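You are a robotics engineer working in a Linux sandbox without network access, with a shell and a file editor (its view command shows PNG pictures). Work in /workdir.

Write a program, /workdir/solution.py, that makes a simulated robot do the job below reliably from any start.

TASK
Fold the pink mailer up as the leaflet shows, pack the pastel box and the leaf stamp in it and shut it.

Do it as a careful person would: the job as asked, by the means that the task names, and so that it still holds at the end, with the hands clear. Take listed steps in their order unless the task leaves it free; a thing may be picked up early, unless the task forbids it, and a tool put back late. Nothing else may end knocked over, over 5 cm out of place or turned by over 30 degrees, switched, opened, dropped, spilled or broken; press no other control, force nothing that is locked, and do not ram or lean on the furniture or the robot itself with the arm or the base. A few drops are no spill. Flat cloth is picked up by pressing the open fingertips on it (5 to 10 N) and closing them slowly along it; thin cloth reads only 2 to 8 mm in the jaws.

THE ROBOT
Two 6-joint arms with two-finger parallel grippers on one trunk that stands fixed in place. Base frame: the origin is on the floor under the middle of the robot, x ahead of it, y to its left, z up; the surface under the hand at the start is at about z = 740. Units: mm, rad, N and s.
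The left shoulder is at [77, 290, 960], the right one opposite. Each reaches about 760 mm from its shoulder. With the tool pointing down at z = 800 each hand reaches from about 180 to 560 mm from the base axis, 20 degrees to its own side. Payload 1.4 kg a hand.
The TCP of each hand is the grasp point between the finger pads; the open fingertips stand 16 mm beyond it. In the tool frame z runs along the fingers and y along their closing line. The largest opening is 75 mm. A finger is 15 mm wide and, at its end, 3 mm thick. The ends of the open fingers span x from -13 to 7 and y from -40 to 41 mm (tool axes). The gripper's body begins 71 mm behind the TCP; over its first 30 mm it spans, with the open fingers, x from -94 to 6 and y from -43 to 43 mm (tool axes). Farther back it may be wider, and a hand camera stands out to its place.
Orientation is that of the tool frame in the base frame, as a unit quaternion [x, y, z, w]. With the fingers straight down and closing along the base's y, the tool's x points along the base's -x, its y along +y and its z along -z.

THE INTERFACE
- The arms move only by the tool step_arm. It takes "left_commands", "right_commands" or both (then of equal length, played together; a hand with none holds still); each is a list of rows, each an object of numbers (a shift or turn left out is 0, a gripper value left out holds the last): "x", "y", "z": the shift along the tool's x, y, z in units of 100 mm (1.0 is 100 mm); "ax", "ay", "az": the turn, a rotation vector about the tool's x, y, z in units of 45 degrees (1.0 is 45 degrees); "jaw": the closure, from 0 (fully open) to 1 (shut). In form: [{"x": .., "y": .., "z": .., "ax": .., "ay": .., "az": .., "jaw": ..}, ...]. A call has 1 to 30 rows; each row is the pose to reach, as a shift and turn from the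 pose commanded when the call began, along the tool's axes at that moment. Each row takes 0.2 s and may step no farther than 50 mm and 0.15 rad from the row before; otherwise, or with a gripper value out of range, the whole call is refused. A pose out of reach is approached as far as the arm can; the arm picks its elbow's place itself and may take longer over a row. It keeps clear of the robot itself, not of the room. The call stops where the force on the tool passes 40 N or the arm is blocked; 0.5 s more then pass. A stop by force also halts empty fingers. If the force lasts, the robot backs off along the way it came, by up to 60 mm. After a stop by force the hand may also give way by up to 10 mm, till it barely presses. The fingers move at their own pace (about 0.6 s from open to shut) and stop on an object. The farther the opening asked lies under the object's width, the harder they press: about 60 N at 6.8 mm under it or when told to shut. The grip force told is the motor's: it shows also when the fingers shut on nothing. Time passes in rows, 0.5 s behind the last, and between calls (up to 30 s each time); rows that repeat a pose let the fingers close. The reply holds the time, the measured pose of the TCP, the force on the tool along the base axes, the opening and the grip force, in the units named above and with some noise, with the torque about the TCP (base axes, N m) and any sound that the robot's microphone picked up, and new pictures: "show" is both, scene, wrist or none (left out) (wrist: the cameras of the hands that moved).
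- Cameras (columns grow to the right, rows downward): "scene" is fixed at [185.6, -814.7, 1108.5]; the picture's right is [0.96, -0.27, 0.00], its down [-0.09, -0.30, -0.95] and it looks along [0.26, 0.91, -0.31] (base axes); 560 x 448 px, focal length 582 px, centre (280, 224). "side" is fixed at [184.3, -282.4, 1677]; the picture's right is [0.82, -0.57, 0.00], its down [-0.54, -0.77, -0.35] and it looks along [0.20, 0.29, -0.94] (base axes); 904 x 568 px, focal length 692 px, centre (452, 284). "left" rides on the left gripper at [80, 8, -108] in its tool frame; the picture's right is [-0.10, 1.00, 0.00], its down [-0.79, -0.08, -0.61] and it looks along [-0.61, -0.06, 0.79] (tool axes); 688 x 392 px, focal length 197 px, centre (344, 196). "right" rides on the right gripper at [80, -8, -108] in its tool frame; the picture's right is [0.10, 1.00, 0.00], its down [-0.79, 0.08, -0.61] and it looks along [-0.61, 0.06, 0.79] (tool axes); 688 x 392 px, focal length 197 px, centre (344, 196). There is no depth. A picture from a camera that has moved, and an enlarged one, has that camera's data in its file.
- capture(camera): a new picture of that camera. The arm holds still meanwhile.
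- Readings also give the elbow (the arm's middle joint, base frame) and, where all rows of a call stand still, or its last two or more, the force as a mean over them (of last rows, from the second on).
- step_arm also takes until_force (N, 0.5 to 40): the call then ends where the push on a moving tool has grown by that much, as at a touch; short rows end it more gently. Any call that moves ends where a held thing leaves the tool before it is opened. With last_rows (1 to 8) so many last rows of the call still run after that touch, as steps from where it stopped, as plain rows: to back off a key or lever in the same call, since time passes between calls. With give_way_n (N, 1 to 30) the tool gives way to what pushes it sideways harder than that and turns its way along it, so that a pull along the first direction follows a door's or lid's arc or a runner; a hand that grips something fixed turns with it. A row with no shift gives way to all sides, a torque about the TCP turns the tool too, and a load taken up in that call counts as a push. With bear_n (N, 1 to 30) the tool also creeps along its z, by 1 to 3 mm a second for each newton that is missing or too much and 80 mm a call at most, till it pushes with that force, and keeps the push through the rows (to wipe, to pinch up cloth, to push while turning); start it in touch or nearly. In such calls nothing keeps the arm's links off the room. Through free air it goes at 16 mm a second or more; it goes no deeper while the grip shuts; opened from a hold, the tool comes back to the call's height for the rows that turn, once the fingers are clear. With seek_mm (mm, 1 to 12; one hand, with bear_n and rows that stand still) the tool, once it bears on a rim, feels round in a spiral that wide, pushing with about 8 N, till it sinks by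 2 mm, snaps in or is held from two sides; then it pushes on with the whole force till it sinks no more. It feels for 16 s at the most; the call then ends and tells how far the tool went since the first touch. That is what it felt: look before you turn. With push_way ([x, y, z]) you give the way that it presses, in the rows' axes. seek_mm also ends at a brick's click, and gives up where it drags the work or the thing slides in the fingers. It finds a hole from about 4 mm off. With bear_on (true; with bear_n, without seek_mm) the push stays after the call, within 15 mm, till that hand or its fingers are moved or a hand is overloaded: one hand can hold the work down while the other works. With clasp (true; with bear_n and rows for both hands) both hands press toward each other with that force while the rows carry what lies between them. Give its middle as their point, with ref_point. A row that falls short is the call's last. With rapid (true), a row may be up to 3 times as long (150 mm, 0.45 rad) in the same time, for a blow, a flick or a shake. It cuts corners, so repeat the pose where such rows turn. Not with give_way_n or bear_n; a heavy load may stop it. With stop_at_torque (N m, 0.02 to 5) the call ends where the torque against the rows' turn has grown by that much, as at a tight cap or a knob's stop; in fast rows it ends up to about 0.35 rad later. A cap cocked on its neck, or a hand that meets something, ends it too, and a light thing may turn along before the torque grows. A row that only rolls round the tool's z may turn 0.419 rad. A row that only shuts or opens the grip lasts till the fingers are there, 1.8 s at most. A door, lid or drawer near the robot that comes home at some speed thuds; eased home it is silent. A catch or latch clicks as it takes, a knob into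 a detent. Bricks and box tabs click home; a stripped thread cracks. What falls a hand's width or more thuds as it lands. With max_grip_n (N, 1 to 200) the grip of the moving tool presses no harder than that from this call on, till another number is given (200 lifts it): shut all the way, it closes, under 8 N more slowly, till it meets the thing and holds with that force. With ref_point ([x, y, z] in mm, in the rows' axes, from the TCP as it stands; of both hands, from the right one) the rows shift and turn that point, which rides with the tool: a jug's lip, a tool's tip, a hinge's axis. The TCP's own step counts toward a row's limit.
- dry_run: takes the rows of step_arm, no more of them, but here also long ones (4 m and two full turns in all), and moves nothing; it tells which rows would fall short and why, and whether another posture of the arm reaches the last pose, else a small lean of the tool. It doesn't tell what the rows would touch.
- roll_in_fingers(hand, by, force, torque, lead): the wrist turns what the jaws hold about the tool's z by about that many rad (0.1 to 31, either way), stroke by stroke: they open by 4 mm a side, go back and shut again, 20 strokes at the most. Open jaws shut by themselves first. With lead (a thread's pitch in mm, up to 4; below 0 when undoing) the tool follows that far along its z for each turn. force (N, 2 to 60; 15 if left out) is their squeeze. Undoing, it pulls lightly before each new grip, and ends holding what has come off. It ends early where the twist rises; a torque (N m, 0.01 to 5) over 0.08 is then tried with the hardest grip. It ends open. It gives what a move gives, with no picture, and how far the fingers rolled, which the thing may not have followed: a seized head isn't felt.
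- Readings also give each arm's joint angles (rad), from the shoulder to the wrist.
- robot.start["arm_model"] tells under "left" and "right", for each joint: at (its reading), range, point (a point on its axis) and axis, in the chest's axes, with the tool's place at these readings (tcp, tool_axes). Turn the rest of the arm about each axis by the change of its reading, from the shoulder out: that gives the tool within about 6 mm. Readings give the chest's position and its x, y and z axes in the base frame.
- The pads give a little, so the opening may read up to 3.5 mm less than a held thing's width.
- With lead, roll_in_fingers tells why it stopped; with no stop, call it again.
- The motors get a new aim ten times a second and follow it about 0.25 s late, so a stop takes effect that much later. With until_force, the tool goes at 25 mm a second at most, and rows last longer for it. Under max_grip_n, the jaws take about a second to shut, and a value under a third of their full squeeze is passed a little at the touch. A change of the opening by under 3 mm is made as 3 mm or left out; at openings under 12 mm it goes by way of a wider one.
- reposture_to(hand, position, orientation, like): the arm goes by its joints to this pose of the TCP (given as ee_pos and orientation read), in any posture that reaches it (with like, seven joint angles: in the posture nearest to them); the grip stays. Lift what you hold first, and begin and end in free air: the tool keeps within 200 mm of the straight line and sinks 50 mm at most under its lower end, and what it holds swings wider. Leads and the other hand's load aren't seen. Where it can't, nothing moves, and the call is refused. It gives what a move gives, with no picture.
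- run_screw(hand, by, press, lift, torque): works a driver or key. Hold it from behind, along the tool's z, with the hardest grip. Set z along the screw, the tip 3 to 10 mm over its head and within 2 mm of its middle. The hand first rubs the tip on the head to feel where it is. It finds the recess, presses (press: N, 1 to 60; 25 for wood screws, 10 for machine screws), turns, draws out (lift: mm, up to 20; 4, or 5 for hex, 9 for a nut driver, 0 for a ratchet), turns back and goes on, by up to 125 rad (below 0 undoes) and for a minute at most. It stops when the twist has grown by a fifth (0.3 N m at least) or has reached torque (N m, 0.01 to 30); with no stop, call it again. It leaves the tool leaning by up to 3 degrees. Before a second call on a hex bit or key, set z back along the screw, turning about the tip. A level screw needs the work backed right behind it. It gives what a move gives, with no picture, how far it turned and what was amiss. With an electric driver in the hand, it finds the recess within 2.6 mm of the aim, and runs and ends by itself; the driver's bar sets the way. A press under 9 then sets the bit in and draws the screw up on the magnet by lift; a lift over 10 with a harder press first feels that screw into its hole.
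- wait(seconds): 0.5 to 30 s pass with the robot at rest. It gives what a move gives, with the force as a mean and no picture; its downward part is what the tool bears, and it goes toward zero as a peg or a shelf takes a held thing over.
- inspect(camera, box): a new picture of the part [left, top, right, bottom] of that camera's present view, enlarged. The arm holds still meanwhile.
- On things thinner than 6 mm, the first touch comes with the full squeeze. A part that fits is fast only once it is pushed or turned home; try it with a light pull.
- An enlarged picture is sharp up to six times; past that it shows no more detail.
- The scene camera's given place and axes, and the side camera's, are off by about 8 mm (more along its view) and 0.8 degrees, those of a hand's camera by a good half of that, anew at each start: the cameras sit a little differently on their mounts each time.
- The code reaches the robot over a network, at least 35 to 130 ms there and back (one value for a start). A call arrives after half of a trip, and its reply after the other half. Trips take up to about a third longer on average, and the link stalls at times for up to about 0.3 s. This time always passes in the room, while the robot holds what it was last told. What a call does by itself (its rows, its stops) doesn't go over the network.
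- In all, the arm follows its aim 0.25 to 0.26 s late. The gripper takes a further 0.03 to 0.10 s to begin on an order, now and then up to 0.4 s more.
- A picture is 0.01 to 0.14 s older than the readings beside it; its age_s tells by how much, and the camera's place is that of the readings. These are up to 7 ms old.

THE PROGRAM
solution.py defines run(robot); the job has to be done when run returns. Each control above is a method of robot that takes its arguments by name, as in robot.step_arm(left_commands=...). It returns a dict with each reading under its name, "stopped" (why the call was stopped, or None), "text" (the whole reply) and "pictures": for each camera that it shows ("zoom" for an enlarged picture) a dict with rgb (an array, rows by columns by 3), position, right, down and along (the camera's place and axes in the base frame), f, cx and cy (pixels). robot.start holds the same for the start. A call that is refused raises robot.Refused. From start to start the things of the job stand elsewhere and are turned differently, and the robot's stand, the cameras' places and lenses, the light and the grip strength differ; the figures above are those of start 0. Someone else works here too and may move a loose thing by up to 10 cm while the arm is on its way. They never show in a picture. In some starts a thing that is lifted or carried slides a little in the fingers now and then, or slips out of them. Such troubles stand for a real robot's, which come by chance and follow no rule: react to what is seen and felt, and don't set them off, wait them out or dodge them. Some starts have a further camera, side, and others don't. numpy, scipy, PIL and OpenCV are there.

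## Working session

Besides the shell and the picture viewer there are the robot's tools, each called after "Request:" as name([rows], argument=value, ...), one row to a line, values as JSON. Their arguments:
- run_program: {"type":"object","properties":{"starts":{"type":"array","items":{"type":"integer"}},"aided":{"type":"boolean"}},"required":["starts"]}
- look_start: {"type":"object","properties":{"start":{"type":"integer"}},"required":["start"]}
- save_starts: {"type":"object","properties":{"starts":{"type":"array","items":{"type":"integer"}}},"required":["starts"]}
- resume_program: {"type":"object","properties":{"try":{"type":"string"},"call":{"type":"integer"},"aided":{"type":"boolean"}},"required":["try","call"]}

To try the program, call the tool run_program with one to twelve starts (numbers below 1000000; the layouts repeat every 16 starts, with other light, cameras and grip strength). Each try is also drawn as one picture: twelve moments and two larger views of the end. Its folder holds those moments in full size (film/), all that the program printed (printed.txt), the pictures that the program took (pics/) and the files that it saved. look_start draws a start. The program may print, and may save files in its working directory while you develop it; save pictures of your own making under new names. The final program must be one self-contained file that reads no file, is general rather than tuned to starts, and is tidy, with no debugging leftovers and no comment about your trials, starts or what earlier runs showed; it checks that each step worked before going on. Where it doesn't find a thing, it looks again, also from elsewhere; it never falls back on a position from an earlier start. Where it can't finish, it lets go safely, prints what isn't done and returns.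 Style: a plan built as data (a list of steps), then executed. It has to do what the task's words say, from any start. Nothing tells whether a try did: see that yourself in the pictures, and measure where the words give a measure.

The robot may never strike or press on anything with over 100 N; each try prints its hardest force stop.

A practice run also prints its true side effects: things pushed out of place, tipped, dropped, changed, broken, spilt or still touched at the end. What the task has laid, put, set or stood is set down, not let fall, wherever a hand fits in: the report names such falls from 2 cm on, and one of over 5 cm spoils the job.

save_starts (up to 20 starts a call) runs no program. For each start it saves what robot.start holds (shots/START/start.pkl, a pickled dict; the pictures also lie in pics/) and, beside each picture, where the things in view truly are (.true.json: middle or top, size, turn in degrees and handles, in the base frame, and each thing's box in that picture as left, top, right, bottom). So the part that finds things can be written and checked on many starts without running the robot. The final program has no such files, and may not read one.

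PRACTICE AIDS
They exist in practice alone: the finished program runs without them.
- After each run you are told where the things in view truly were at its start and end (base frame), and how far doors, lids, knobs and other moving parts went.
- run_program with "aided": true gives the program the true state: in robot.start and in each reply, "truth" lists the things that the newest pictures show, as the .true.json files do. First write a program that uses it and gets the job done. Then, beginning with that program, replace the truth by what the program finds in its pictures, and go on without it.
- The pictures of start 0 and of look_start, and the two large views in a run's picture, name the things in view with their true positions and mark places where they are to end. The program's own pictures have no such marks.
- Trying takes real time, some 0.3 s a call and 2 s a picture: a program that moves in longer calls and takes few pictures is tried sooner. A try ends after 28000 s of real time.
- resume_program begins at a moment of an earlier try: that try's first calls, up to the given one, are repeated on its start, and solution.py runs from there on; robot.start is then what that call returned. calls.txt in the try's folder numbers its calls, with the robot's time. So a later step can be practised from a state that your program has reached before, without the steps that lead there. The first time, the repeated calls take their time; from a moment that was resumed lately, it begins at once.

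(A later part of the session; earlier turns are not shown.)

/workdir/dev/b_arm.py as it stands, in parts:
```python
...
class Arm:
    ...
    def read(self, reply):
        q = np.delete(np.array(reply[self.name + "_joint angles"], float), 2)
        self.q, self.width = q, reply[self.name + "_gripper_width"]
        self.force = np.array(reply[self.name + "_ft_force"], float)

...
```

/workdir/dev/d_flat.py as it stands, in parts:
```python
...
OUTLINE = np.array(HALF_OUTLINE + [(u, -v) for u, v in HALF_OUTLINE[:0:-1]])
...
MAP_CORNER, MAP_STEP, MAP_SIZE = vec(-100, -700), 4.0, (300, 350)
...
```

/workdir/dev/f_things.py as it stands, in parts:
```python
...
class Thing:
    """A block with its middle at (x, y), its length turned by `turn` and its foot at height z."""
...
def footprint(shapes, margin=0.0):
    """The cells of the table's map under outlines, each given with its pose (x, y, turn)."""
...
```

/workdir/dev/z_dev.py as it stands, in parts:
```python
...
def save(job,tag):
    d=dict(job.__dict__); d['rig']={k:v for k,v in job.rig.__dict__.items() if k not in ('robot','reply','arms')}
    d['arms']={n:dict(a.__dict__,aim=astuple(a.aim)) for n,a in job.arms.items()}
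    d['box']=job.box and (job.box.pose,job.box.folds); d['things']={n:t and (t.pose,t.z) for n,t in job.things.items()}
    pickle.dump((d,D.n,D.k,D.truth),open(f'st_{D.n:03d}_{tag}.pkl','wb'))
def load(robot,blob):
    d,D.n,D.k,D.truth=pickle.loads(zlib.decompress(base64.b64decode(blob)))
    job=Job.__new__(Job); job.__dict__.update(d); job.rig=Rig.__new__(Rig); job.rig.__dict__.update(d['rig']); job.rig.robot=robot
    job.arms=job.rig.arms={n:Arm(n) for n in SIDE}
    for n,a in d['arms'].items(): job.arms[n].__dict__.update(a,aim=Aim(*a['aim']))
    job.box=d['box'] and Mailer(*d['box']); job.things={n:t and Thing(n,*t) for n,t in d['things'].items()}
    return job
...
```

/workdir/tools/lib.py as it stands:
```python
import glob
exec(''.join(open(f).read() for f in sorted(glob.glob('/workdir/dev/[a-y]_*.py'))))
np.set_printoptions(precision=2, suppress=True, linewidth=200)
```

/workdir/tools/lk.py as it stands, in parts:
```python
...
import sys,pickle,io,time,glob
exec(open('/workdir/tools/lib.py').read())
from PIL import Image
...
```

Request:
run_program(starts=[1,2,4,5,6,11,13,14], aided=true)

```text
start 1: the program ran to its end; ended at 434 s after 235 calls; force stops 0; side effects: none; picture: runs/074_start1/film.png
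truly, at the start (base frame, mm): pink mailer middle [324.0, -104.0, 741.0], turned -112.0 degrees; pastel box middle [292.0, 233.0, 749.0], turned -56.0 degrees; pink mailer inside top [327.0, -105.0, 743.0], turned -112.0 degrees; leaf stamp middle [366.0, -348.0, 749.0], turned -19.0 degrees; pink mailer left front ear middle [290.0, 27.0, 741.0], turned to -0.0 degrees (shut 90.0, open 0.0); pink mailer right back ear middle [357.0, -234.0, 741.0], turned to 0.0 degrees (shut 90.0, open 0.0); pink mailer right outer wall middle [278.0, -214.0, 741.0], turned to -0.0 degrees (shut 90.0, open 0.0); pink mailer right wall top middle [265.0, -245.0, 741.0], turned to -0.0 degrees (shut 90.0, open 0.0); pink mailer right lid wing middle [436.0, -257.0, 741.0], turned to 0.0 degrees (shut 90.0, open 0.0); pink mailer right inner wall middle [253.0, -275.0, 741.0], turned to -0.0 degrees (shut 90.0, open 0.0); pink mailer left outer wall middle [369.0, 6.0, 741.0], turned to -0.0 degrees (shut 90.0, open 0.0); pink mailer left wall top middle [382.0, 38.0, 741.0], turned to -0.0 degrees (shut 90.0, open 0.0); pink mailer left inner wall middle [395.0, 68.0, 741.0], turned to -0.0 degrees (shut 90.0, open 0.0); pink mailer front wall middle [248.0, -72.0, 741.0], turned to 0.0 degrees (shut 90.0, open 0.0); pink mailer back wall middle [400.0, -135.0, 741.0], turned to -0.0 degrees (shut 90.0, open 0.0); pink mailer lid middle [474.0, -166.0, 741.0], turned to -0.0 degrees (shut 90.0, open 0.0)
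truly, at the end (base frame, mm): pink mailer middle [330.0, -8.0, 742.0], turned -94.0 degrees; pastel box middle [497.0, 235.0, 749.0], turned -90.0 degrees; pink mailer inside top [334.0, -8.0, 743.0], turned -94.0 degrees; leaf stamp middle [366.0, -348.0, 749.0], turned -19.0 degrees; pink mailer right inner wall middle [317.0, -193.0, 742.0], turned to -0.0 degrees (shut 90.0, open 0.0); pink mailer left inner wall middle [343.0, 178.0, 742.0], turned to -0.0 degrees (shut 90.0, open 0.0); pink mailer right wall top middle [319.0, -160.0, 742.0], turned to 0.3 degrees (shut 90.0, open 0.0); pink mailer left wall top middle [341.0, 145.0, 742.0], turned to 0.3 degrees (shut 90.0, open 0.0); pink mailer right outer wall middle [321.0, -126.0, 742.0], turned to -0.0 degrees (shut 90.0, open 0.0); pink mailer left outer wall middle [338.0, 111.0, 742.0], turned to 0.0 degrees (shut 90.0, open 0.0); pink mailer left front ear middle [257.0, 105.0, 744.0], turned to 0.0 degrees (shut 90.0, open 0.0); pink mailer right front ear middle [242.0, -109.0, 744.0], turned to 0.1 degrees (shut 90.0, open 0.0); pink mailer right back ear middle [403.0, -120.0, 742.0], turned to 0.0 degrees (shut 90.0, open 0.0); pink mailer left back ear middle [418.0, 94.0, 742.0], turned to 0.0 degrees (shut 90.0, open 0.0); pink mailer right lid wing middle [485.0, -118.0, 742.0], turned to 0.0 degrees (shut 90.0, open 0.0); pink mailer front wall middle [248.0, -2.0, 744.0], turned to 4.3 degrees (shut 90.0, open 0.0)
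truly, parts that move: pink mailer left front ear turns from 90 (shut) to 0 (open) degrees: -0 at the start, -0 to -0 on the way, 0 at the end; pink mailer right back ear turns from 90 (shut) to 0 (open) degrees: 0 at the start, 0 to 0.1 on the way, 0 at the end; pink mailer right outer wall turns from 90 (shut) to 0 (open) degrees: -0 at the start, -0 to 0.1 on the way, -0 at the end; pink mailer right wall top turns from 90 (shut) to 0 (open) degrees: -0 at the start, -0 to 0.3 on the way, 0.3 at the end; pink mailer right lid wing turns from 90 (shut) to 0 (open) degrees: 0 at the start, 0 to 0 on the way, 0 at the end; pink mailer right inner wall turns from 90 (shut) to 0 (open) degrees: -0 at the start, -0 to -0 on the way, -0 at the end; pink mailer left outer wall turns from 90 (shut) to 0 (open) degrees: -0 at the start, -0 to 0.1 on the way, 0 at the end; pink mailer left wall top turns from 90 (shut) to 0 (open) degrees: -0 at the start, -0 to 0.3 on the way, 0.3 at the end
make room: a finger came down on the pastel box
raise the front wall: a pose is out of reach
raise the front wall: a pose is out of reach

start 2: the program ran to its end; ended at 794 s after 341 calls; force stops 0; side effects: none; picture: runs/074_start2/film.png
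truly, at the start (base frame, mm): pink mailer middle [435.0, -46.0, 741.0], turned -65.0 degrees; pastel box middle [500.0, 301.0, 749.0], turned -116.0 degrees; pink mailer inside top [439.0, -45.0, 743.0], turned -65.0 degrees; leaf stamp middle [542.0, -297.0, 749.0], turned -4.0 degrees; pink mailer front wall middle [361.0, -80.0, 741.0], turned to 0.0 degrees (shut 90.0, open 0.0); pink mailer left inner wall middle [358.0, 123.0, 741.0], turned to -0.0 degrees (shut 90.0, open 0.0); pink mailer right front ear middle [406.0, -178.0, 741.0], turned to -0.0 degrees (shut 90.0, open 0.0); pink mailer left wall top middle [371.0, 93.0, 741.0], turned to -0.0 degrees (shut 90.0, open 0.0); pink mailer left outer wall middle [385.0, 62.0, 741.0], turned to -0.0 degrees (shut 90.0, open 0.0); pink mailer left front ear middle [317.0, 18.0, 741.0], turned to -0.0 degrees (shut 90.0, open 0.0); pink mailer right outer wall middle [485.0, -155.0, 741.0], turned to -0.0 degrees (shut 90.0, open 0.0); pink mailer left back ear middle [463.0, 85.0, 741.0], turned to 0.0 degrees (shut 90.0, open 0.0); pink mailer right wall top middle [499.0, -185.0, 741.0], turned to -0.0 degrees (shut 90.0, open 0.0); pink mailer right inner wall middle [512.0, -215.0, 741.0], turned to -0.0 degrees (shut 90.0, open 0.0); pink mailer back wall middle [510.0, -12.0, 741.0], turned to -0.0 degrees (shut 90.0, open 0.0); pink mailer right back ear middle [553.0, -111.0, 741.0], turned to 0.0 degrees (shut 90.0, open 0.0)
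truly, at the end (base frame, mm): pink mailer middle [360.0, -305.0, 788.0], turned -77.0 degrees; pastel box middle [494.0, 356.0, 749.0], turned -1.0 degrees; pink mailer inside top [363.0, -304.0, 785.0], turned -77.0 degrees; leaf stamp middle [542.0, -297.0, 749.0], turned -4.0 degrees; pink mailer left front ear middle [351.0, -212.0, 839.0], turned to 70.2 degrees (shut 90.0, open 0.0); pink mailer left outer wall middle [333.0, -189.0, 788.0], turned to 1.1 degrees (shut 90.0, open 0.0); pink mailer front wall middle [359.0, -305.0, 855.0], turned to 72.1 degrees (shut 90.0, open 0.0); pink mailer left wall top middle [326.0, -156.0, 789.0], turned to 1.0 degrees (shut 90.0, open 0.0); pink mailer left back ear middle [387.0, -209.0, 768.0], turned to 85.5 degrees (shut 90.0, open 0.0); pink mailer left inner wall middle [320.0, -123.0, 789.0], turned to 0.9 degrees (shut 90.0, open 0.0); pink mailer back wall middle [411.0, -293.0, 746.0], turned to 72.5 degrees (shut 90.0, open 0.0); pink mailer left lid wing middle [466.0, -178.0, 758.0], turned to 0.4 degrees (shut 90.0, open 0.0); pink mailer right front ear middle [393.0, -386.0, 838.0], turned to 86.4 degrees (shut 90.0, open 0.0); pink mailer lid middle [489.0, -275.0, 758.0], turned to -0.6 degrees (shut 90.0, open 0.0); pink mailer right back ear middle [426.0, -378.0, 769.0], turned to 86.8 degrees (shut 90.0, open 0.0); pink mailer right outer wall middle [387.0, -421.0, 788.0], turned to 0.0 degrees (shut 90.0, open 0.0)
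truly, parts that move: pink mailer front wall turns from 90 (shut) to 0 (open) degrees: 0 at the start, 0 to 148.5 on the way, 72.1 at the end; pink mailer left inner wall turns from 90 (shut) to 0 (open) degrees: -0 at the start, -0 to 0.9 on the way, 0.9 at the end; pink mailer right front ear turns from 90 (shut) to 0 (open) degrees: -0 at the start, -27.8 to 155.9 on the way, 86.4 at the end; pink mailer left wall top turns from 90 (shut) to 0 (open) degrees: -0 at the start, -0.1 to 1.6 on the way, 1 at the end; pink mailer left outer wall turns from 90 (shut) to 0 (open) degrees: -0 at the start, -0.2 to 1.2 on the way, 1.1 at the end; pink mailer left front ear turns from 90 (shut) to 0 (open) degrees: -0 at the start, -27.8 to 158 on the way, 70.2 at the end; pink mailer right outer wall turns from 90 (shut) to 0 (open) degrees: -0 at the start, -0.2 to 1.4 on the way, 0 at the end; pink mailer left back ear turns from 90 (shut) to 0 (open) degrees: 0 at the start, -27.7 to 154.3 on the way, 85.5 at the end
roll the left side wall over its ears: stopped in row 7 (right hand): the arm was blocked (hand on something outside); the commanded pose is now the measured one

start 4: the program ran to its end; ended at 355 s after 204 calls; force stops 0; side effects: none; picture: runs/074_start4/film.png
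truly, at the start (base frame, mm): pink mailer middle [253.0, -47.0, 741.0], turned -113.0 degrees; pastel box middle [300.0, 261.0, 749.0], turned -157.0 degrees; pink mailer inside top [257.0, -49.0, 743.0], turned -113.0 degrees; leaf stamp middle [315.0, -364.0, 749.0], turned 52.0 degrees; pink mailer left wall top middle [313.0, 93.0, 741.0], turned to -0.0 degrees (shut 90.0, open 0.0); pink mailer left inner wall middle [326.0, 124.0, 741.0], turned to -0.0 degrees (shut 90.0, open 0.0); pink mailer right lid wing middle [363.0, -202.0, 741.0], turned to 0.0 degrees (shut 90.0, open 0.0); pink mailer left outer wall middle [300.0, 62.0, 741.0], turned to -0.0 degrees (shut 90.0, open 0.0); pink mailer right back ear middle [285.0, -178.0, 741.0], turned to 0.0 degrees (shut 90.0, open 0.0); pink mailer left back ear middle [369.0, 20.0, 741.0], turned to 0.0 degrees (shut 90.0, open 0.0); pink mailer left front ear middle [221.0, 83.0, 741.0], turned to -0.0 degrees (shut 90.0, open 0.0); pink mailer right outer wall middle [206.0, -157.0, 741.0], turned to -0.0 degrees (shut 90.0, open 0.0); pink mailer right wall top middle [193.0, -188.0, 741.0], turned to -0.0 degrees (shut 90.0, open 0.0); pink mailer lid middle [402.0, -111.0, 741.0], turned to -0.0 degrees (shut 90.0, open 0.0); pink mailer right inner wall middle [180.0, -218.0, 741.0], turned to -0.0 degrees (shut 90.0, open 0.0); pink mailer back wall middle [329.0, -79.0, 741.0], turned to -0.0 degrees (shut 90.0, open 0.0)
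truly, at the end (base frame, mm): pink mailer middle [303.0, -10.0, 742.0], turned -95.0 degrees; pastel box middle [499.0, 253.0, 749.0], turned 87.0 degrees; pink mailer inside top [307.0, -10.0, 743.0], turned -95.0 degrees; leaf stamp middle [315.0, -364.0, 749.0], turned 52.0 degrees; pink mailer right inner wall middle [286.0, -195.0, 742.0], turned to 0.0 degrees (shut 90.0, open 0.0); pink mailer left inner wall middle [321.0, 175.0, 742.0], turned to -0.0 degrees (shut 90.0, open 0.0); pink mailer right wall top middle [289.0, -162.0, 742.0], turned to 0.2 degrees (shut 90.0, open 0.0); pink mailer left wall top middle [318.0, 142.0, 742.0], turned to 0.2 degrees (shut 90.0, open 0.0); pink mailer right outer wall middle [292.0, -128.0, 742.0], turned to 0.0 degrees (shut 90.0, open 0.0); pink mailer left outer wall middle [314.0, 109.0, 742.0], turned to 0.0 degrees (shut 90.0, open 0.0); pink mailer right back ear middle [374.0, -124.0, 742.0], turned to 0.0 degrees (shut 90.0, open 0.0); pink mailer left back ear middle [394.0, 90.0, 742.0], turned to 0.0 degrees (shut 90.0, open 0.0); pink mailer left front ear middle [233.0, 105.0, 742.0], turned to 0.0 degrees (shut 90.0, open 0.0); pink mailer right front ear middle [213.0, -110.0, 742.0], turned to 0.0 degrees (shut 90.0, open 0.0); pink mailer right lid wing middle [456.0, -124.0, 742.0], turned to 0.0 degrees (shut 90.0, open 0.0); pink mailer left lid wing middle [474.0, 74.0, 742.0], turned to 0.0 degrees (shut 90.0, open 0.0)
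truly, parts that move: pink mailer left wall top turns from 90 (shut) to 0 (open) degrees: -0 at the start, -0 to 0.2 on the way, 0.2 at the end; pink mailer left inner wall turns from 90 (shut) to 0 (open) degrees: -0 at the start, -0 to -0 on the way, -0 at the end; pink mailer right lid wing turns from 90 (shut) to 0 (open) degrees: 0 at the start, 0 to 0 on the way, 0 at the end; pink mailer left outer wall turns from 90 (shut) to 0 (open) degrees: -0 at the start, -0 to -0 on the way, 0 at the end; pink mailer right back ear turns from 90 (shut) to 0 (open) degrees: 0 at the start, -0.1 to 0 on the way, 0 at the end; pink mailer left back ear turns from 90 (shut) to 0 (open) degrees: 0 at the start, 0 to 0.1 on the way, 0 at the end; pink mailer left front ear turns from 90 (shut) to 0 (open) degrees: -0 at the start, -0 to -0 on the way, 0 at the end; pink mailer right outer wall turns from 90 (shut) to 0 (open) degrees: -0 at the start, -0 to -0 on the way, 0 at the end
raise the front wall: a pose is out of reach
raise the front wall: a pose is out of reach
raise the front wall: a pose is out of reach

start 5: the program ran to its end; ended at 1232 s after 525 calls; force stops 0; side effects: none; picture: runs/074_start5/film.png
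truly, at the start (base frame, mm): pink mailer middle [475.0, 0.0, 741.0], turned -54.0 degrees; pastel box middle [535.0, 397.0, 749.0], turned -69.0 degrees; pink mailer inside top [478.0, 2.0, 743.0], turned -54.0 degrees; leaf stamp middle [515.0, -195.0, 749.0], turned -39.0 degrees; yellow t-shirt middle [572.0, -473.0, 762.0], its own corners (two of the hem, then the upper outer ends) [[521.0, -480.0, 745.0], [540.0, -471.0, 742.0], [610.0, -530.0, 741.0], [488.0, -395.0, 741.0]], the middle of its top edge [620.0, -429.0, 742.0], 22% lying open; pink mailer left inner wall middle [365.0, 150.0, 741.0], turned to -0.0 degrees (shut 90.0, open 0.0); pink mailer right front ear middle [473.0, -134.0, 741.0], turned to -0.0 degrees (shut 90.0, open 0.0); pink mailer left wall top middle [384.0, 123.0, 741.0], turned to -0.0 degrees (shut 90.0, open 0.0)
truly, at the end (base frame, mm): pink mailer middle [405.0, -7.0, 741.0], turned -90.0 degrees; pastel box middle [402.0, 1.0, 752.0], turned -90.0 degrees; pink mailer inside top [409.0, -7.0, 743.0], turned -90.0 degrees; leaf stamp middle [401.0, -15.0, 770.0], turned 90.0 degrees; pink mailer right wall top middle [405.0, -92.0, 802.0], turned to 93.0 degrees (shut 90.0, open 0.0); pink mailer left wall top middle [404.0, 78.0, 802.0], turned to 91.5 degrees (shut 90.0, open 0.0); pink mailer left lid wing middle [463.0, 68.0, 857.0], turned to 95.7 degrees (shut 90.0, open 0.0); pink mailer right lid wing middle [463.0, -82.0, 857.0], turned to 94.6 degrees (shut 90.0, open 0.0); pink mailer right outer wall middle [405.0, -96.0, 772.0], turned to 89.5 degrees (shut 90.0, open 0.0); pink mailer right front ear middle [376.0, -92.0, 771.0], turned to 89.4 degrees (shut 90.0, open 0.0); pink mailer left outer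 wall middle [404.0, 81.0, 772.0], turned to 89.5 degrees (shut 90.0, open 0.0); pink mailer left front ear middle [375.0, 78.0, 771.0], turned to 89.4 degrees (shut 90.0, open 0.0); pink mailer right inner wall middle [405.0, -89.0, 772.0], turned to 86.3 degrees (shut 90.0, open 0.0); pink mailer left inner wall middle [404.0, 74.0, 773.0], turned to 87.9 degrees (shut 90.0, open 0.0); pink mailer right back ear middle [434.0, -92.0, 771.0], turned to 89.4 degrees (shut 90.0, open 0.0); pink mailer left back ear middle [434.0, 78.0, 771.0], turned to 89.4 degrees (shut 90.0, open 0.0)
truly, parts that move: pink mailer left inner wall turns from 90 (shut) to 0 (open) degrees: -0 at the start, -0 to 110.4 on the way, 87.9 at the end; pink mailer right front ear turns from 90 (shut) to 0 (open) degrees: -0 at the start, -28 to 155.4 on the way, 89.4 at the end; pink mailer left wall top turns from 90 (shut) to 0 (open) degrees: -0 at the start, -0 to 98.4 on the way, 91.5 at the end; pink mailer left outer wall turns from 90 (shut) to 0 (open) degrees: -0 at the start, -0.2 to 90.4 on the way, 89.5 at the end; pink mailer left back ear turns from 90 (shut) to 0 (open) degrees: 0 at the start, -28.8 to 151.4 on the way, 89.4 at the end; pink mailer left front ear turns from 90 (shut) to 0 (open) degrees: -0 at the start, -28 to 156.6 on the way, 89.4 at the end; pink mailer left lid wing turns from 90 (shut) to 0 (open) degrees: 0 at the start, 0 to 172 on the way, 95.7 at the end; pink mailer front wall turns from 90 (shut) to 0 (open) degrees: 0 at the start, 0 to 148.7 on the way, 89.5 at the end
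shut the lid: the right hand cannot reach [525.  39. 901.]
shut the lid: the right hand cannot reach [525.  38. 900.]
shut the lid: the right hand cannot reach [525.  37. 900.]

start 6: the program ran to its end; ended at 1155 s after 478 calls; force stops 3, the hardest at 40 N; side effects: none; picture: runs/074_start6/film.png
truly, at the start (base frame, mm): pink mailer middle [271.0, -161.0, 741.0], turned -129.0 degrees; pastel box middle [322.0, 187.0, 749.0], turned -80.0 degrees; pink mailer inside top [274.0, -164.0, 743.0], turned -129.0 degrees; leaf stamp middle [374.0, -430.0, 749.0], turned -163.0 degrees; pink mailer left front ear middle [274.0, -27.0, 741.0], turned to -0.0 degrees (shut 90.0, open 0.0); pink mailer right lid wing middle [336.0, -340.0, 741.0], turned to 0.0 degrees (shut 90.0, open 0.0); pink mailer left outer wall middle [345.0, -68.0, 741.0], turned to -0.0 degrees (shut 90.0, open 0.0); pink mailer left wall top middle [366.0, -42.0, 741.0], turned to -0.0 degrees (shut 90.0, open 0.0); pink mailer right back ear middle [267.0, -296.0, 741.0], turned to 0.0 degrees (shut 90.0, open 0.0); pink mailer front wall middle [207.0, -110.0, 741.0], turned to 0.0 degrees (shut 90.0, open 0.0); pink mailer left inner wall middle [386.0, -16.0, 741.0], turned to -0.0 degrees (shut 90.0, open 0.0); pink mailer lid middle [398.0, -262.0, 741.0], turned to -0.0 degrees (shut 90.0, open 0.0); pink mailer tuck flap middle [458.0, -310.0, 741.0], turned to -0.0 degrees (shut 90.0, open 0.0); pink mailer back wall middle [335.0, -212.0, 741.0], turned to -0.0 degrees (shut 90.0, open 0.0); pink mailer left back ear middle [401.0, -127.0, 741.0], turned to 0.0 degrees (shut 90.0, open 0.0); pink mailer right outer wall middle [196.0, -254.0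, 741.0], turned to -0.0 degrees (shut 90.0, open 0.0)
truly, at the end (base frame, mm): pink mailer middle [375.0, -10.0, 741.0], turned -76.0 degrees; pastel box middle [479.0, 243.0, 749.0], turned -89.0 degrees; pink mailer inside top [379.0, -9.0, 743.0], turned -76.0 degrees; leaf stamp middle [374.0, -430.0, 749.0], turned -163.0 degrees; pink mailer right inner wall middle [409.0, -146.0, 788.0], turned to 1.1 degrees (shut 90.0, open 0.0); pink mailer left lid wing middle [405.0, 100.0, 852.0], turned to 0.2 degrees (shut 90.0, open 0.0); pink mailer right front ear middle [343.0, -127.0, 770.0], turned to -18.1 degrees (shut 90.0, open 0.0); pink mailer right wall top middle [411.0, -153.0, 756.0], turned to 92.2 degrees (shut 90.0, open 0.0); pink mailer right lid wing middle [453.0, -93.0, 852.0], turned to -0.7 degrees (shut 90.0, open 0.0); pink mailer left wall top middle [355.0, 73.0, 803.0], turned to 89.7 degrees (shut 90.0, open 0.0); pink mailer right outer wall middle [404.0, -125.0, 747.0], turned to 10.1 degrees (shut 90.0, open 0.0); pink mailer left outer wall middle [354.0, 76.0, 772.0], turned to 89.5 degrees (shut 90.0, open 0.0); pink mailer left back ear middle [384.0, 80.0, 771.0], turned to 89.4 degrees (shut 90.0, open 0.0); pink mailer left inner wall middle [356.0, 69.0, 773.0], turned to 89.6 degrees (shut 90.0, open 0.0); pink mailer right back ear middle [425.0, -87.0, 771.0], turned to 85.4 degrees (shut 90.0, open 0.0); pink mailer left front ear middle [326.0, 66.0, 771.0], turned to 89.4 degrees (shut 90.0, open 0.0)
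truly, parts that move: pink mailer left front ear turns from 90 (shut) to 0 (open) degrees: -0 at the start, -27.8 to 154.6 on the way, 89.4 at the end; pink mailer right lid wing turns from 90 (shut) to 0 (open) degrees: 0 at the start, -0.8 to 0.6 on the way, -0.7 at the end; pink mailer left outer wall turns from 90 (shut) to 0 (open) degrees: -0 at the start, -0.2 to 90.4 on the way, 89.5 at the end; pink mailer left wall top turns from 90 (shut) to 0 (open) degrees: -0 at the start, -0 to 99.3 on the way, 89.7 at the end; pink mailer right back ear turns from 90 (shut) to 0 (open) degrees: 0 at the start, -29.3 to 153.3 on the way, 85.4 at the end; pink mailer front wall turns from 90 (shut) to 0 (open) degrees: 0 at the start, 0 to 148.6 on the way, 88.2 at the end; pink mailer left inner wall turns from 90 (shut) to 0 (open) degrees: -0 at the start, -0 to 109.5 on the way, 89.6 at the end; pink mailer lid turns from 90 (shut) to 0 (open) degrees: -0 at the start, -1.5 to 1.5 on the way, -1.1 at the end
fold the right ears in: a pose is out of reach
roll the right side wall over its ears: stopped in row 3 (left hand): the arm was blocked (hand on something outside); the commanded pose is now the measured one
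roll the right side wall over its ears: stopped in row 12 (right hand): the force on the tool passed its limit at 40 N (the readings are from after the stop); the commanded pose is now the measured one
roll the right side wall over its ears: stopped in row 9 (left hand): the force on the tool passed its limit at 40 N (the readings are from after the stop) (hand on the other arm); the commanded pose is now the measured one
roll the right side wall over its ears: stopped in row 15 (left hand): the force on the tool passed its limit at 40 N (the readings are from after the stop) (hand on the other arm); the commanded pose is now the measured one
roll the right side wall over its ears: stopped in row 3 (left hand): the arm was blocked (hand on the other arm); the commanded pose is now the measured one

start 11: the program ran to its end; ended at 1302 s after 551 calls; force stops 0; side effects: swap box on the floor; swap pastels on the floor; picture: runs/074_start11/film.png
truly, at the start (base frame, mm): pink mailer middle [477.0, -16.0, 741.0], turned -58.0 degrees; pastel box middle [500.0, 221.0, 749.0], turned 154.0 degrees; pink mailer inside top [480.0, -14.0, 743.0], turned -58.0 degrees; leaf stamp middle [511.0, -395.0, 749.0], turned -20.0 degrees; yellow t-shirt middle [522.0, -623.0, 762.0], its own corners (two of the hem, then the upper outer ends) [[471.0, -630.0, 745.0], [490.0, -621.0, 742.0], [560.0, -680.0, 741.0], [438.0, -545.0, 741.0]], the middle of its top edge [570.0, -579.0, 742.0], 22% lying open; pink mailer left inner wall middle [378.0, 141.0, 741.0], turned to -0.0 degrees (shut 90.0, open 0.0); pink mailer left wall top middle [395.0, 113.0, 741.0], turned to -0.0 degrees (shut 90.0, open 0.0); pink mailer left outer wall middle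 [413.0, 85.0, 741.0], turned to -0.0 degrees (shut 90.0, open 0.0); pink mailer right front ear middle [465.0, -150.0, 741.0], turned to -0.0 degrees (shut 90.0, open 0.0); pink mailer left back ear middle [488.0, 118.0, 741.0], turned to 0.0 degrees (shut 90.0, open 0.0)
truly, at the end (base frame, mm): pink mailer middle [354.0, 156.0, 97.0], turned 93.0 degrees; pastel box middle [365.0, 315.0, 18.0], turned -130.0 degrees; pink mailer inside top [358.0, 157.0, 96.0], turned 93.0 degrees; leaf stamp middle [410.0, 286.0, 14.0], turned -116.0 degrees
truly, parts that move: pink mailer left inner wall turns from 90 (shut) to 0 (open) degrees: -0 at the start, -0 to 109.5 on the way, 87.5 at the end; pink mailer left wall top turns from 90 (shut) to 0 (open) degrees: -0 at the start, -0 to 99.3 on the way, 91.8 at the end; pink mailer left outer wall turns from 90 (shut) to 0 (open) degrees: -0 at the start, -0.2 to 90.4 on the way, 89.5 at the end; pink mailer right front ear turns from 90 (shut) to 0 (open) degrees: -0 at the start, -26.9 to 157.3 on the way, 89.4 at the end; pink mailer left back ear turns from 90 (shut) to 0 (open) degrees: 0 at the start, -25.9 to 155.5 on the way, 89.4 at the end; pink mailer front wall turns from 90 (shut) to 0 (open) degrees: 0 at the start, 0 to 147.9 on the way, 89.9 at the end; pink mailer left front ear turns from 90 (shut) to 0 (open) degrees: -0 at the start, -26.9 to 157.6 on the way, 89.4 at the end; pink mailer right inner wall turns from 90 (shut) to 0 (open) degrees: -0 at the start, -0 to 110.7 on the way, 86.3 at the end
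pack the leaf stamp: the hand has missed the side wall

start 13: the program ran to its end; ended at 1231 s after 516 calls; force stops 0; side effects: none; picture: runs/074_start13/film.png
truly, at the start (base frame, mm): pink mailer middle [480.0, 21.0, 741.0], turned -127.0 degrees; pastel box middle [537.0, 380.0, 749.0], turned -165.0 degrees; pink mailer inside top [483.0, 18.0, 743.0], turned -127.0 degrees; leaf stamp middle [479.0, -209.0, 749.0], turned -104.0 degrees; pink mailer right front ear middle [351.0, -16.0, 741.0], turned to -0.0 degrees (shut 90.0, open 0.0); pink mailer right inner wall middle [367.0, -127.0, 741.0], turned to -0.0 degrees (shut 90.0, open 0.0); pink mailer right wall top middle [387.0, -101.0, 741.0], turned to -0.0 degrees (shut 90.0, open 0.0); pink mailer right outer wall middle [408.0, -74.0, 741.0], turned to -0.0 degrees (shut 90.0, open 0.0); pink mailer right back ear middle [479.0, -113.0, 741.0], turned to 0.0 degrees (shut 90.0, open 0.0); pink mailer front wall middle [415.0, 70.0, 741.0], turned to 0.0 degrees (shut 90.0, open 0.0); pink mailer back wall middle [545.0, -29.0, 741.0], turned to -0.0 degrees (shut 90.0, open 0.0); pink mailer left front ear middle [481.0, 155.0, 741.0], turned to -0.0 degrees (shut 90.0, open 0.0); pink mailer right lid wing middle [549.0, -157.0, 741.0], turned to 0.0 degrees (shut 90.0, open 0.0); pink mailer lid middle [609.0, -78.0, 741.0], turned to -0.0 degrees (shut 90.0, open 0.0); pink mailer left outer wall middle [552.0, 115.0, 741.0], turned to -0.0 degrees (shut 90.0, open 0.0); pink mailer left wall top middle [573.0, 142.0, 741.0], turned to -0.0 degrees (shut 90.0, open 0.0)
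truly, at the end (base frame, mm): pink mailer middle [355.0, -2.0, 741.0], turned -88.0 degrees; pastel box middle [349.0, 7.0, 752.0], turned 92.0 degrees; leaf stamp middle [352.0, -13.0, 770.0], turned -88.0 degrees; pink mailer right wall top middle [358.0, -87.0, 802.0], turned to 92.9 degrees (shut 90.0, open 0.0); pink mailer left wall top middle [351.0, 83.0, 802.0], turned to 92.0 degrees (shut 90.0, open 0.0); pink mailer right outer wall middle [359.0, -90.0, 772.0], turned to 89.6 degrees (shut 90.0, open 0.0); pink mailer left outer wall middle [351.0, 87.0, 772.0], turned to 89.6 degrees (shut 90.0, open 0.0); pink mailer right inner wall middle [358.0, -83.0, 773.0], turned to 86.4 degrees (shut 90.0, open 0.0); pink mailer left front ear middle [322.0, 82.0, 771.0], turned to 89.4 degrees (shut 90.0, open 0.0); pink mailer right lid wing middle [359.0, -77.0, 779.0], turned to 93.9 degrees (shut 90.0, open 0.0); pink mailer left inner wall middle [351.0, 80.0, 773.0], turned to 87.4 degrees (shut 90.0, open 0.0); pink mailer left lid wing middle [353.0, 73.0, 779.0], turned to 95.9 degrees (shut 90.0, open 0.0); pink mailer left back ear middle [379.0, 85.0, 770.0], turned to 89.5 degrees (shut 90.0, open 0.0); pink mailer right back ear middle [387.0, -86.0, 770.0], turned to 89.5 degrees (shut 90.0, open 0.0); pink mailer lid middle [355.0, -2.0, 801.0], turned to 90.7 degrees (shut 90.0, open 0.0); pink mailer tuck flap middle [306.0, -4.0, 772.0], turned to 89.0 degrees (shut 90.0, open 0.0)
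truly, parts that move: pink mailer right front ear turns from 90 (shut) to 0 (open) degrees: -0 at the start, -27.8 to 155.3 on the way, 89.4 at the end; pink mailer right inner wall turns from 90 (shut) to 0 (open) degrees: -0 at the start, -0.1 to 105.9 on the way, 86.4 at the end; pink mailer right wall top turns from 90 (shut) to 0 (open) degrees: -0 at the start, -0 to 99.4 on the way, 92.9 at the end; pink mailer right outer wall turns from 90 (shut) to 0 (open) degrees: -0 at the start, -0.2 to 90.4 on the way, 89.6 at the end; pink mailer right back ear turns from 90 (shut) to 0 (open) degrees: 0 at the start, -29.6 to 152.9 on the way, 89.5 at the end; pink mailer front wall turns from 90 (shut) to 0 (open) degrees: 0 at the start, 0 to 148.6 on the way, 89.2 at the end; pink mailer back wall turns from 90 (shut) to 0 (open) degrees: -0 at the start, -0 to 148.8 on the way, 91.2 at the end; pink mailer left front ear turns from 90 (shut) to 0 (open) degrees: -0 at the start, -27.8 to 159.4 on the way, 89.4 at the end
pack the leaf stamp: the hand has missed the side wall

start 14: the program ran to its end; ended at 348 s after 193 calls; force stops 0; side effects: none; picture: runs/074_start14/film.png
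truly, at the start (base frame, mm): pink mailer middle [316.0, 75.0, 741.0], turned -101.0 degrees; pastel box middle [353.0, 379.0, 749.0], turned 86.0 degrees; pink mailer inside top [320.0, 74.0, 743.0], turned -101.0 degrees; leaf stamp middle [362.0, -282.0, 749.0], turned -84.0 degrees; pink mailer right wall top middle [286.0, -75.0, 741.0], turned to -0.0 degrees (shut 90.0, open 0.0); pink mailer right inner wall middle [279.0, -107.0, 741.0], turned to -0.0 degrees (shut 90.0, open 0.0); pink mailer right outer wall middle [293.0, -42.0, 741.0], turned to -0.0 degrees (shut 90.0, open 0.0); pink mailer right front ear middle [216.0, -14.0, 741.0], turned to -0.0 degrees (shut 90.0, open 0.0); pink mailer right back ear middle [374.0, -46.0, 741.0], turned to 0.0 degrees (shut 90.0, open 0.0); pink mailer front wall middle [236.0, 91.0, 741.0], turned to 0.0 degrees (shut 90.0, open 0.0); pink mailer right lid wing middle [456.0, -55.0, 741.0], turned to 0.0 degrees (shut 90.0, open 0.0); pink mailer back wall middle [397.0, 59.0, 741.0], turned to -0.0 degrees (shut 90.0, open 0.0); pink mailer lid middle [475.0, 43.0, 741.0], turned to -0.0 degrees (shut 90.0, open 0.0); pink mailer left inner wall middle [353.0, 257.0, 741.0], turned to -0.0 degrees (shut 90.0, open 0.0); pink mailer left front ear middle [258.0, 196.0, 741.0], turned to -0.0 degrees (shut 90.0, open 0.0); pink mailer left outer wall middle [340.0, 192.0, 741.0], turned to -0.0 degrees (shut 90.0, open 0.0)
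truly, at the end (base frame, mm): pink mailer middle [311.0, 14.0, 742.0], turned -94.0 degrees; pastel box middle [353.0, 379.0, 749.0], turned 86.0 degrees; pink mailer inside top [315.0, 13.0, 743.0], turned -94.0 degrees; leaf stamp middle [359.0, -365.0, 749.0], turned -90.0 degrees; pink mailer right inner wall middle [300.0, -172.0, 742.0], turned to -0.0 degrees (shut 90.0, open 0.0); pink mailer left inner wall middle [322.0, 199.0, 742.0], turned to -0.0 degrees (shut 90.0, open 0.0); pink mailer right wall top middle [302.0, -139.0, 742.0], turned to 0.2 degrees (shut 90.0, open 0.0); pink mailer left wall top middle [320.0, 166.0, 742.0], turned to 0.2 degrees (shut 90.0, open 0.0); pink mailer right outer wall middle [304.0, -105.0, 742.0], turned to 0.0 degrees (shut 90.0, open 0.0); pink mailer left outer wall middle [318.0, 132.0, 742.0], turned to 0.0 degrees (shut 90.0, open 0.0); pink mailer right back ear middle [385.0, -99.0, 742.0], turned to 0.0 degrees (shut 90.0, open 0.0); pink mailer left front ear middle [237.0, 126.0, 742.0], turned to 0.0 degrees (shut 90.0, open 0.0); pink mailer left back ear middle [398.0, 116.0, 742.0], turned to 0.0 degrees (shut 90.0, open 0.0); pink mailer right front ear middle [224.0, -89.0, 742.0], turned to 0.0 degrees (shut 90.0, open 0.0); pink mailer right lid wing middle [467.0, -95.0, 742.0], turned to 0.0 degrees (shut 90.0, open 0.0); pink mailer left lid wing middle [479.0, 103.0, 742.0], turned to 0.0 degrees (shut 90.0, open 0.0)
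truly, parts that move: pink mailer right wall top turns from 90 (shut) to 0 (open) degrees: -0 at the start, -0 to 0.2 on the way, 0.2 at the end; pink mailer right inner wall turns from 90 (shut) to 0 (open) degrees: -0 at the start, -0 to -0 on the way, -0 at the end; pink mailer right outer wall turns from 90 (shut) to 0 (open) degrees: -0 at the start, -0 to -0 on the way, 0 at the end; pink mailer right front ear turns from 90 (shut) to 0 (open) degrees: -0 at the start, -0 to -0 on the way, 0 at the end; pink mailer right back ear turns from 90 (shut) to 0 (open) degrees: 0 at the start, 0 to 0 on the way, 0 at the end; pink mailer front wall turns from 90 (shut) to 0 (open) degrees: 0 at the start, 0 to 0.1 on the way, 0.1 at the end; pink mailer right lid wing turns from 90 (shut) to 0 (open) degrees: 0 at the start, 0 to 0 on the way, 0 at the end; pink mailer back wall turns from 90 (shut) to 0 (open) degrees: -0 at the start, -0 to -0 on the way, 0 at the end
raise the front wall: a pose is out of reach
raise the front wall: a pose is out of reach
raise the front wall: a pose is out of reach
```

```bash
cd /workdir; ls -d runs/07[4-9]*; ./lg 'TROUB|END|TEXT.*(stop|reach|lean)|FINAL|REFUS|failed' 074 | cut -c1-220
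```

```text
runs/074_start1
runs/074_start11
runs/074_start13
runs/074_start14
runs/074_start2
runs/074_start4
runs/074_start5
runs/074_start6
== runs/074_start1
[72] TROUBLE a finger came down on the pastel box
[194] TEXT left hand out of reach, approached as far as the arm can: row 5 (row 5: the arm would meet the robot's body; short by 6.0 mm and 0.017 rad)
[194] TROUBLE a pose is out of reach
[223] TEXT left hand out of reach, approached as far as the arm can: row 5 (row 5: the arm would meet the robot's body; short by 5.0 mm and 0.017 rad)
[223] TROUBLE a pose is out of reach
[231] END FAILED 2 could not raise the front wall
[235] FINAL M330,-8,-4,0 P497,235,749,90,0 L366,-348,749,161,0 lfe=0 rbe=0 ro=-0 rt=0 rw=0 ri=-0 lo=0 lt=0 li=-0 F=4 B=-0 L=-0 rfe=0 T=0 lbe=0 lw=0
== runs/074_start11
[474] TROUBLE the hand has missed the side wall
[532] LOOK failed 25
[535] LOOK failed 120
[540] LOOK failed 120
[545] LOOK failed 160
[545] END FAILED 16 the mailer is not to be made out
[551] FINAL M354,156,3,96 P365,315,18,50,158 L410,286,14,64,172 li=88 lt=92 lo=90 rfe=89 lbe=89 F=90 lfe=89 ri=86 rt=93 lw=107 ro=90 B=90 L=-36 T=112 rbe=89 rw=98
== runs/074_start13
[455] TROUBLE the hand has missed the side wall
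[516] END ok 1351s
[516] FINAL M355,-2,2,0 P349,7,752,92,0 L352,-13,770,92,0 rfe=89 ri=86 rt=93 ro=90 rbe=90 F=89 B=91 lfe=89 rw=94 L=91 lo=90 lt=92 li=87 lbe=90 lw=96 T=89
== runs/074_start14
[163] TEXT left hand out of reach, approached as far as the arm can: row 19 (row 19: the arm would meet the robot's body; short by 19.0 mm and 0.0 rad)
[163] TROUBLE a pose is out of reach
[172] TEXT left hand out of reach, approached as far as the arm can: row 19 (row 19: the arm would meet the robot's body; short by 20.0 mm and 0.0 rad)
[172] TROUBLE a pose is out of reach
[181] TEXT left hand out of reach, approached as far as the arm can: row 19 (row 19: the arm would meet the robot's body; short by 20.0 mm and 0.0 rad)
[181] TROUBLE a pose is out of reach
[189] END FAILED 2 could not raise the front wall
[193] FINAL M311,14,-4,0 P353,379,749,86,0 L359,-365,749,90,0 rt=0 ri=-0 ro=0 rfe=0 rbe=0 F=0 rw=0 B=0 L=-0 li=-0 lfe=0 lo=0 lt=0 lbe=0 lw=0 T=0
== runs/074_start2
[313] TEXT stopped in row 7 (right hand): the arm was blocked (hand on something outside); the commanded pose is now the measured one
[313] TROUBLE stopped in row 7 (right hand): the arm was blocked (hand on something outside); the commanded pose is now the measured one
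[314] REFUSED reposture_to was refused: it found no way there; nothing moved
[322] LOOK failed 25
[325] LOOK failed 120
[330] LOOK failed 120
[335] LOOK failed 160
[335] END FAILED 9 the mailer is not to be made out
[341] FINAL M360,-305,13,64 P494,356,749,179,0 L542,-297,749,176,0 F=72 li=1 rfe=86 lt=1 lo=1 lfe=70 ro=0 lbe=86 rt=1 ri=-0 B=72 rbe=87 lw=0 L=-1 T=-0 rw=0
== runs/074_start4
[174] TEXT left hand out of reach, approached as far as the arm can: row 18 (row 18: the arm would meet the robot's body; short by 12.0 mm and 0.0 rad)
[174] TROUBLE a pose is out of reach
[183] TEXT left hand out of reach, approached as far as the arm can: row 18 (row 18: the arm would meet the robot's body; short by 15.0 mm and 0.0 rad)
[183] TROUBLE a pose is out of reach
[192] TEXT left hand out of reach, approached as far as the arm can: row 18 (row 18: the arm would meet the robot's body; short by 13.0 mm and 0.0 rad)
[192] TROUBLE a pose is out of reach
[200] END FAILED 2 could not raise the front wall
[204] FINAL M303,-10,-5,0 P499,253,749,87,0 L315,-364,749,52,0 lt=0 li=-0 rw=0 lo=0 rbe=0 lbe=0 lfe=0 ro=0 rt=0 L=-0 ri=0 B=0 T=0 lw=0 F=0 rfe=0
== runs/074_start5
[495] TROUBLE the right hand cannot reach [525. 39. 901.]
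[504] TROUBLE the right hand cannot reach [525. 38. 900.]
[513] TROUBLE the right hand cannot reach [525. 37. 900.]
[521] END FAILED 16 could not shut the lid
[525] FINAL M405,-7,0,0 P402,1,752,90,0 L401,-15,770,90,0 li=88 rfe=89 lt=92 lo=90 lbe=89 lfe=89 lw=96 F=90 rt=93 ri=86 ro=90 B=89 L=-30 T=79 rbe=89 rw=95
== runs/074_start6
[274] TEXT right hand out of reach, approached as far as the arm can: row 9 (row 9: the arm would meet the robot's body; short by 8.0 mm and 0.017 rad)
[274] TROUBLE a pose is out of reach
[367] TEXT stopped in row 3 (left hand): the arm was blocked (hand on something outside); the commanded pose is now the measured one
[367] TROUBLE stopped in row 3 (left hand): the arm was blocked (hand on something outside); the commanded pose is now the measured one
[387] TEXT stopped in row 12 (right hand): the force on the tool passed its limit at 40 N (the readings are from after the stop); the commanded pose is now the measured one
[387] TROUBLE stopped in row 12 (right hand): the force on the tool passed its limit at 40 N (the readings are from after the stop); the commanded pose is now the measured one
[409] TEXT stopped in row 9 (left hand): the force on the tool passed its limit at 40 N (the readings are from after the stop) (hand on the other arm); the commanded pose is now the measured one
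[409] TROUBLE stopped in row 9 (left hand): the force on the tool passed its limit at 40 N (the readings are from after the stop) (hand on the other arm); the commanded pose is now the measured one
[436] TEXT stopped in row 15 (left hand): the force on the tool passed its limit at 40 N (the readings are from after the stop) (hand on the other arm); the commanded pose is now the measured one
[436] TROUBLE stopped in row 15 (left hand): the force on the tool passed its limit at 40 N (the readings are from after the stop) (hand on the other arm); the commanded pose is now the measured one
[465] TEXT stopped in row 3 (left hand): the arm was blocked (hand on the other arm); the commanded pose is now the measured one
[465] TROUBLE stopped in row 3 (left hand): the arm was blocked (hand on the other arm); the commanded pose is now the measured one
[474] END FAILED 10 could not roll the right side wall over its ears
[478] FINAL M375,-10,14,0 P479,243,749,91,0 L374,-430,749,17,0 lfe=89 rw=-1 lo=90 lt=90 rbe=85 F=88 li=90 L=-1 T=-0 B=89 lbe=89 ro=10 rt=92 ri=1 rfe=-18 lw=0
```

```bash
cd /workdir; cat > tools/tab.py <<'E'
import sys,pickle,glob
exec(open('/workdir/tools/lib.py').read())
from PIL import Image
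ims=[]
for r in sorted(glob.glob(f'runs/{sys.argv[1]}*')):
    f=sorted(glob.glob(r+'/st_*_k2.pkl'))
    if not f: continue
    d=pickle.load(open(f[0],'rb'))[0]; T=d['table']
    x, y = (MAP_CORNER[k] + MAP_STEP * np.arange(MAP_SIZE[k]) for k in (0, 1))
    free = x[T[:, np.abs(y) < 90].mean(1) > 0.9]
    near, far = free.min(), free[np.argmax(np.r_[np.diff(free) > 3 * MAP_STEP, True])]
    print(r[5:],near,far,np.round(d['box'][0]))
    im=np.dstack([T*90,T*160,T*90]).astype(np.uint8); im[footprint([(OUTLINE,d['box'][0])])]+=np.uint8([130,0,60])
    for n,t in d['things'].items():
        if t: im[footprint([(Thing(n,*t).outline,t[0])])]=255
    im[np.abs(x%100)<MAP_STEP/2+.1]//=2
    im=cv2.resize(np.ascontiguousarray(im[::-1,::-1]),None,fx=MAP_STEP/3,fy=MAP_STEP/3,interpolation=0); cv2.putText(im,r[14:],(5,20),0,0.7,(255,255,0),2); ims.append(im)
while len(ims)%4: ims.append(ims[0]*0)
Image.fromarray(np.vstack([np.hstack(ims[i:i+4]) for i in range(0,len(ims),4)])).save('v/a.png'); print(MAP_CORNER,MAP_SIZE,MAP_STEP)
E
python3 tools/tab.py 074
```

```text
074_start1 140.0 608.0 [329.  -7.  -4.]
074_start11 296.0 744.0 [424.   1.   3.]
074_start13 300.0 768.0 [431.   0.  -3.]
074_start14 136.0 584.0 [305.  16.  -4.]
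074_start2 296.0 732.0 [423.  -1.   3.]
074_start4 140.0 584.0 [297.  -3.  -4.]
074_start5 352.0 804.0 [485.   1.   4.]
074_start6 156.0 632.0 [352.  -9.  -5.]
[-100. -700.] (300, 350) 4.0
```

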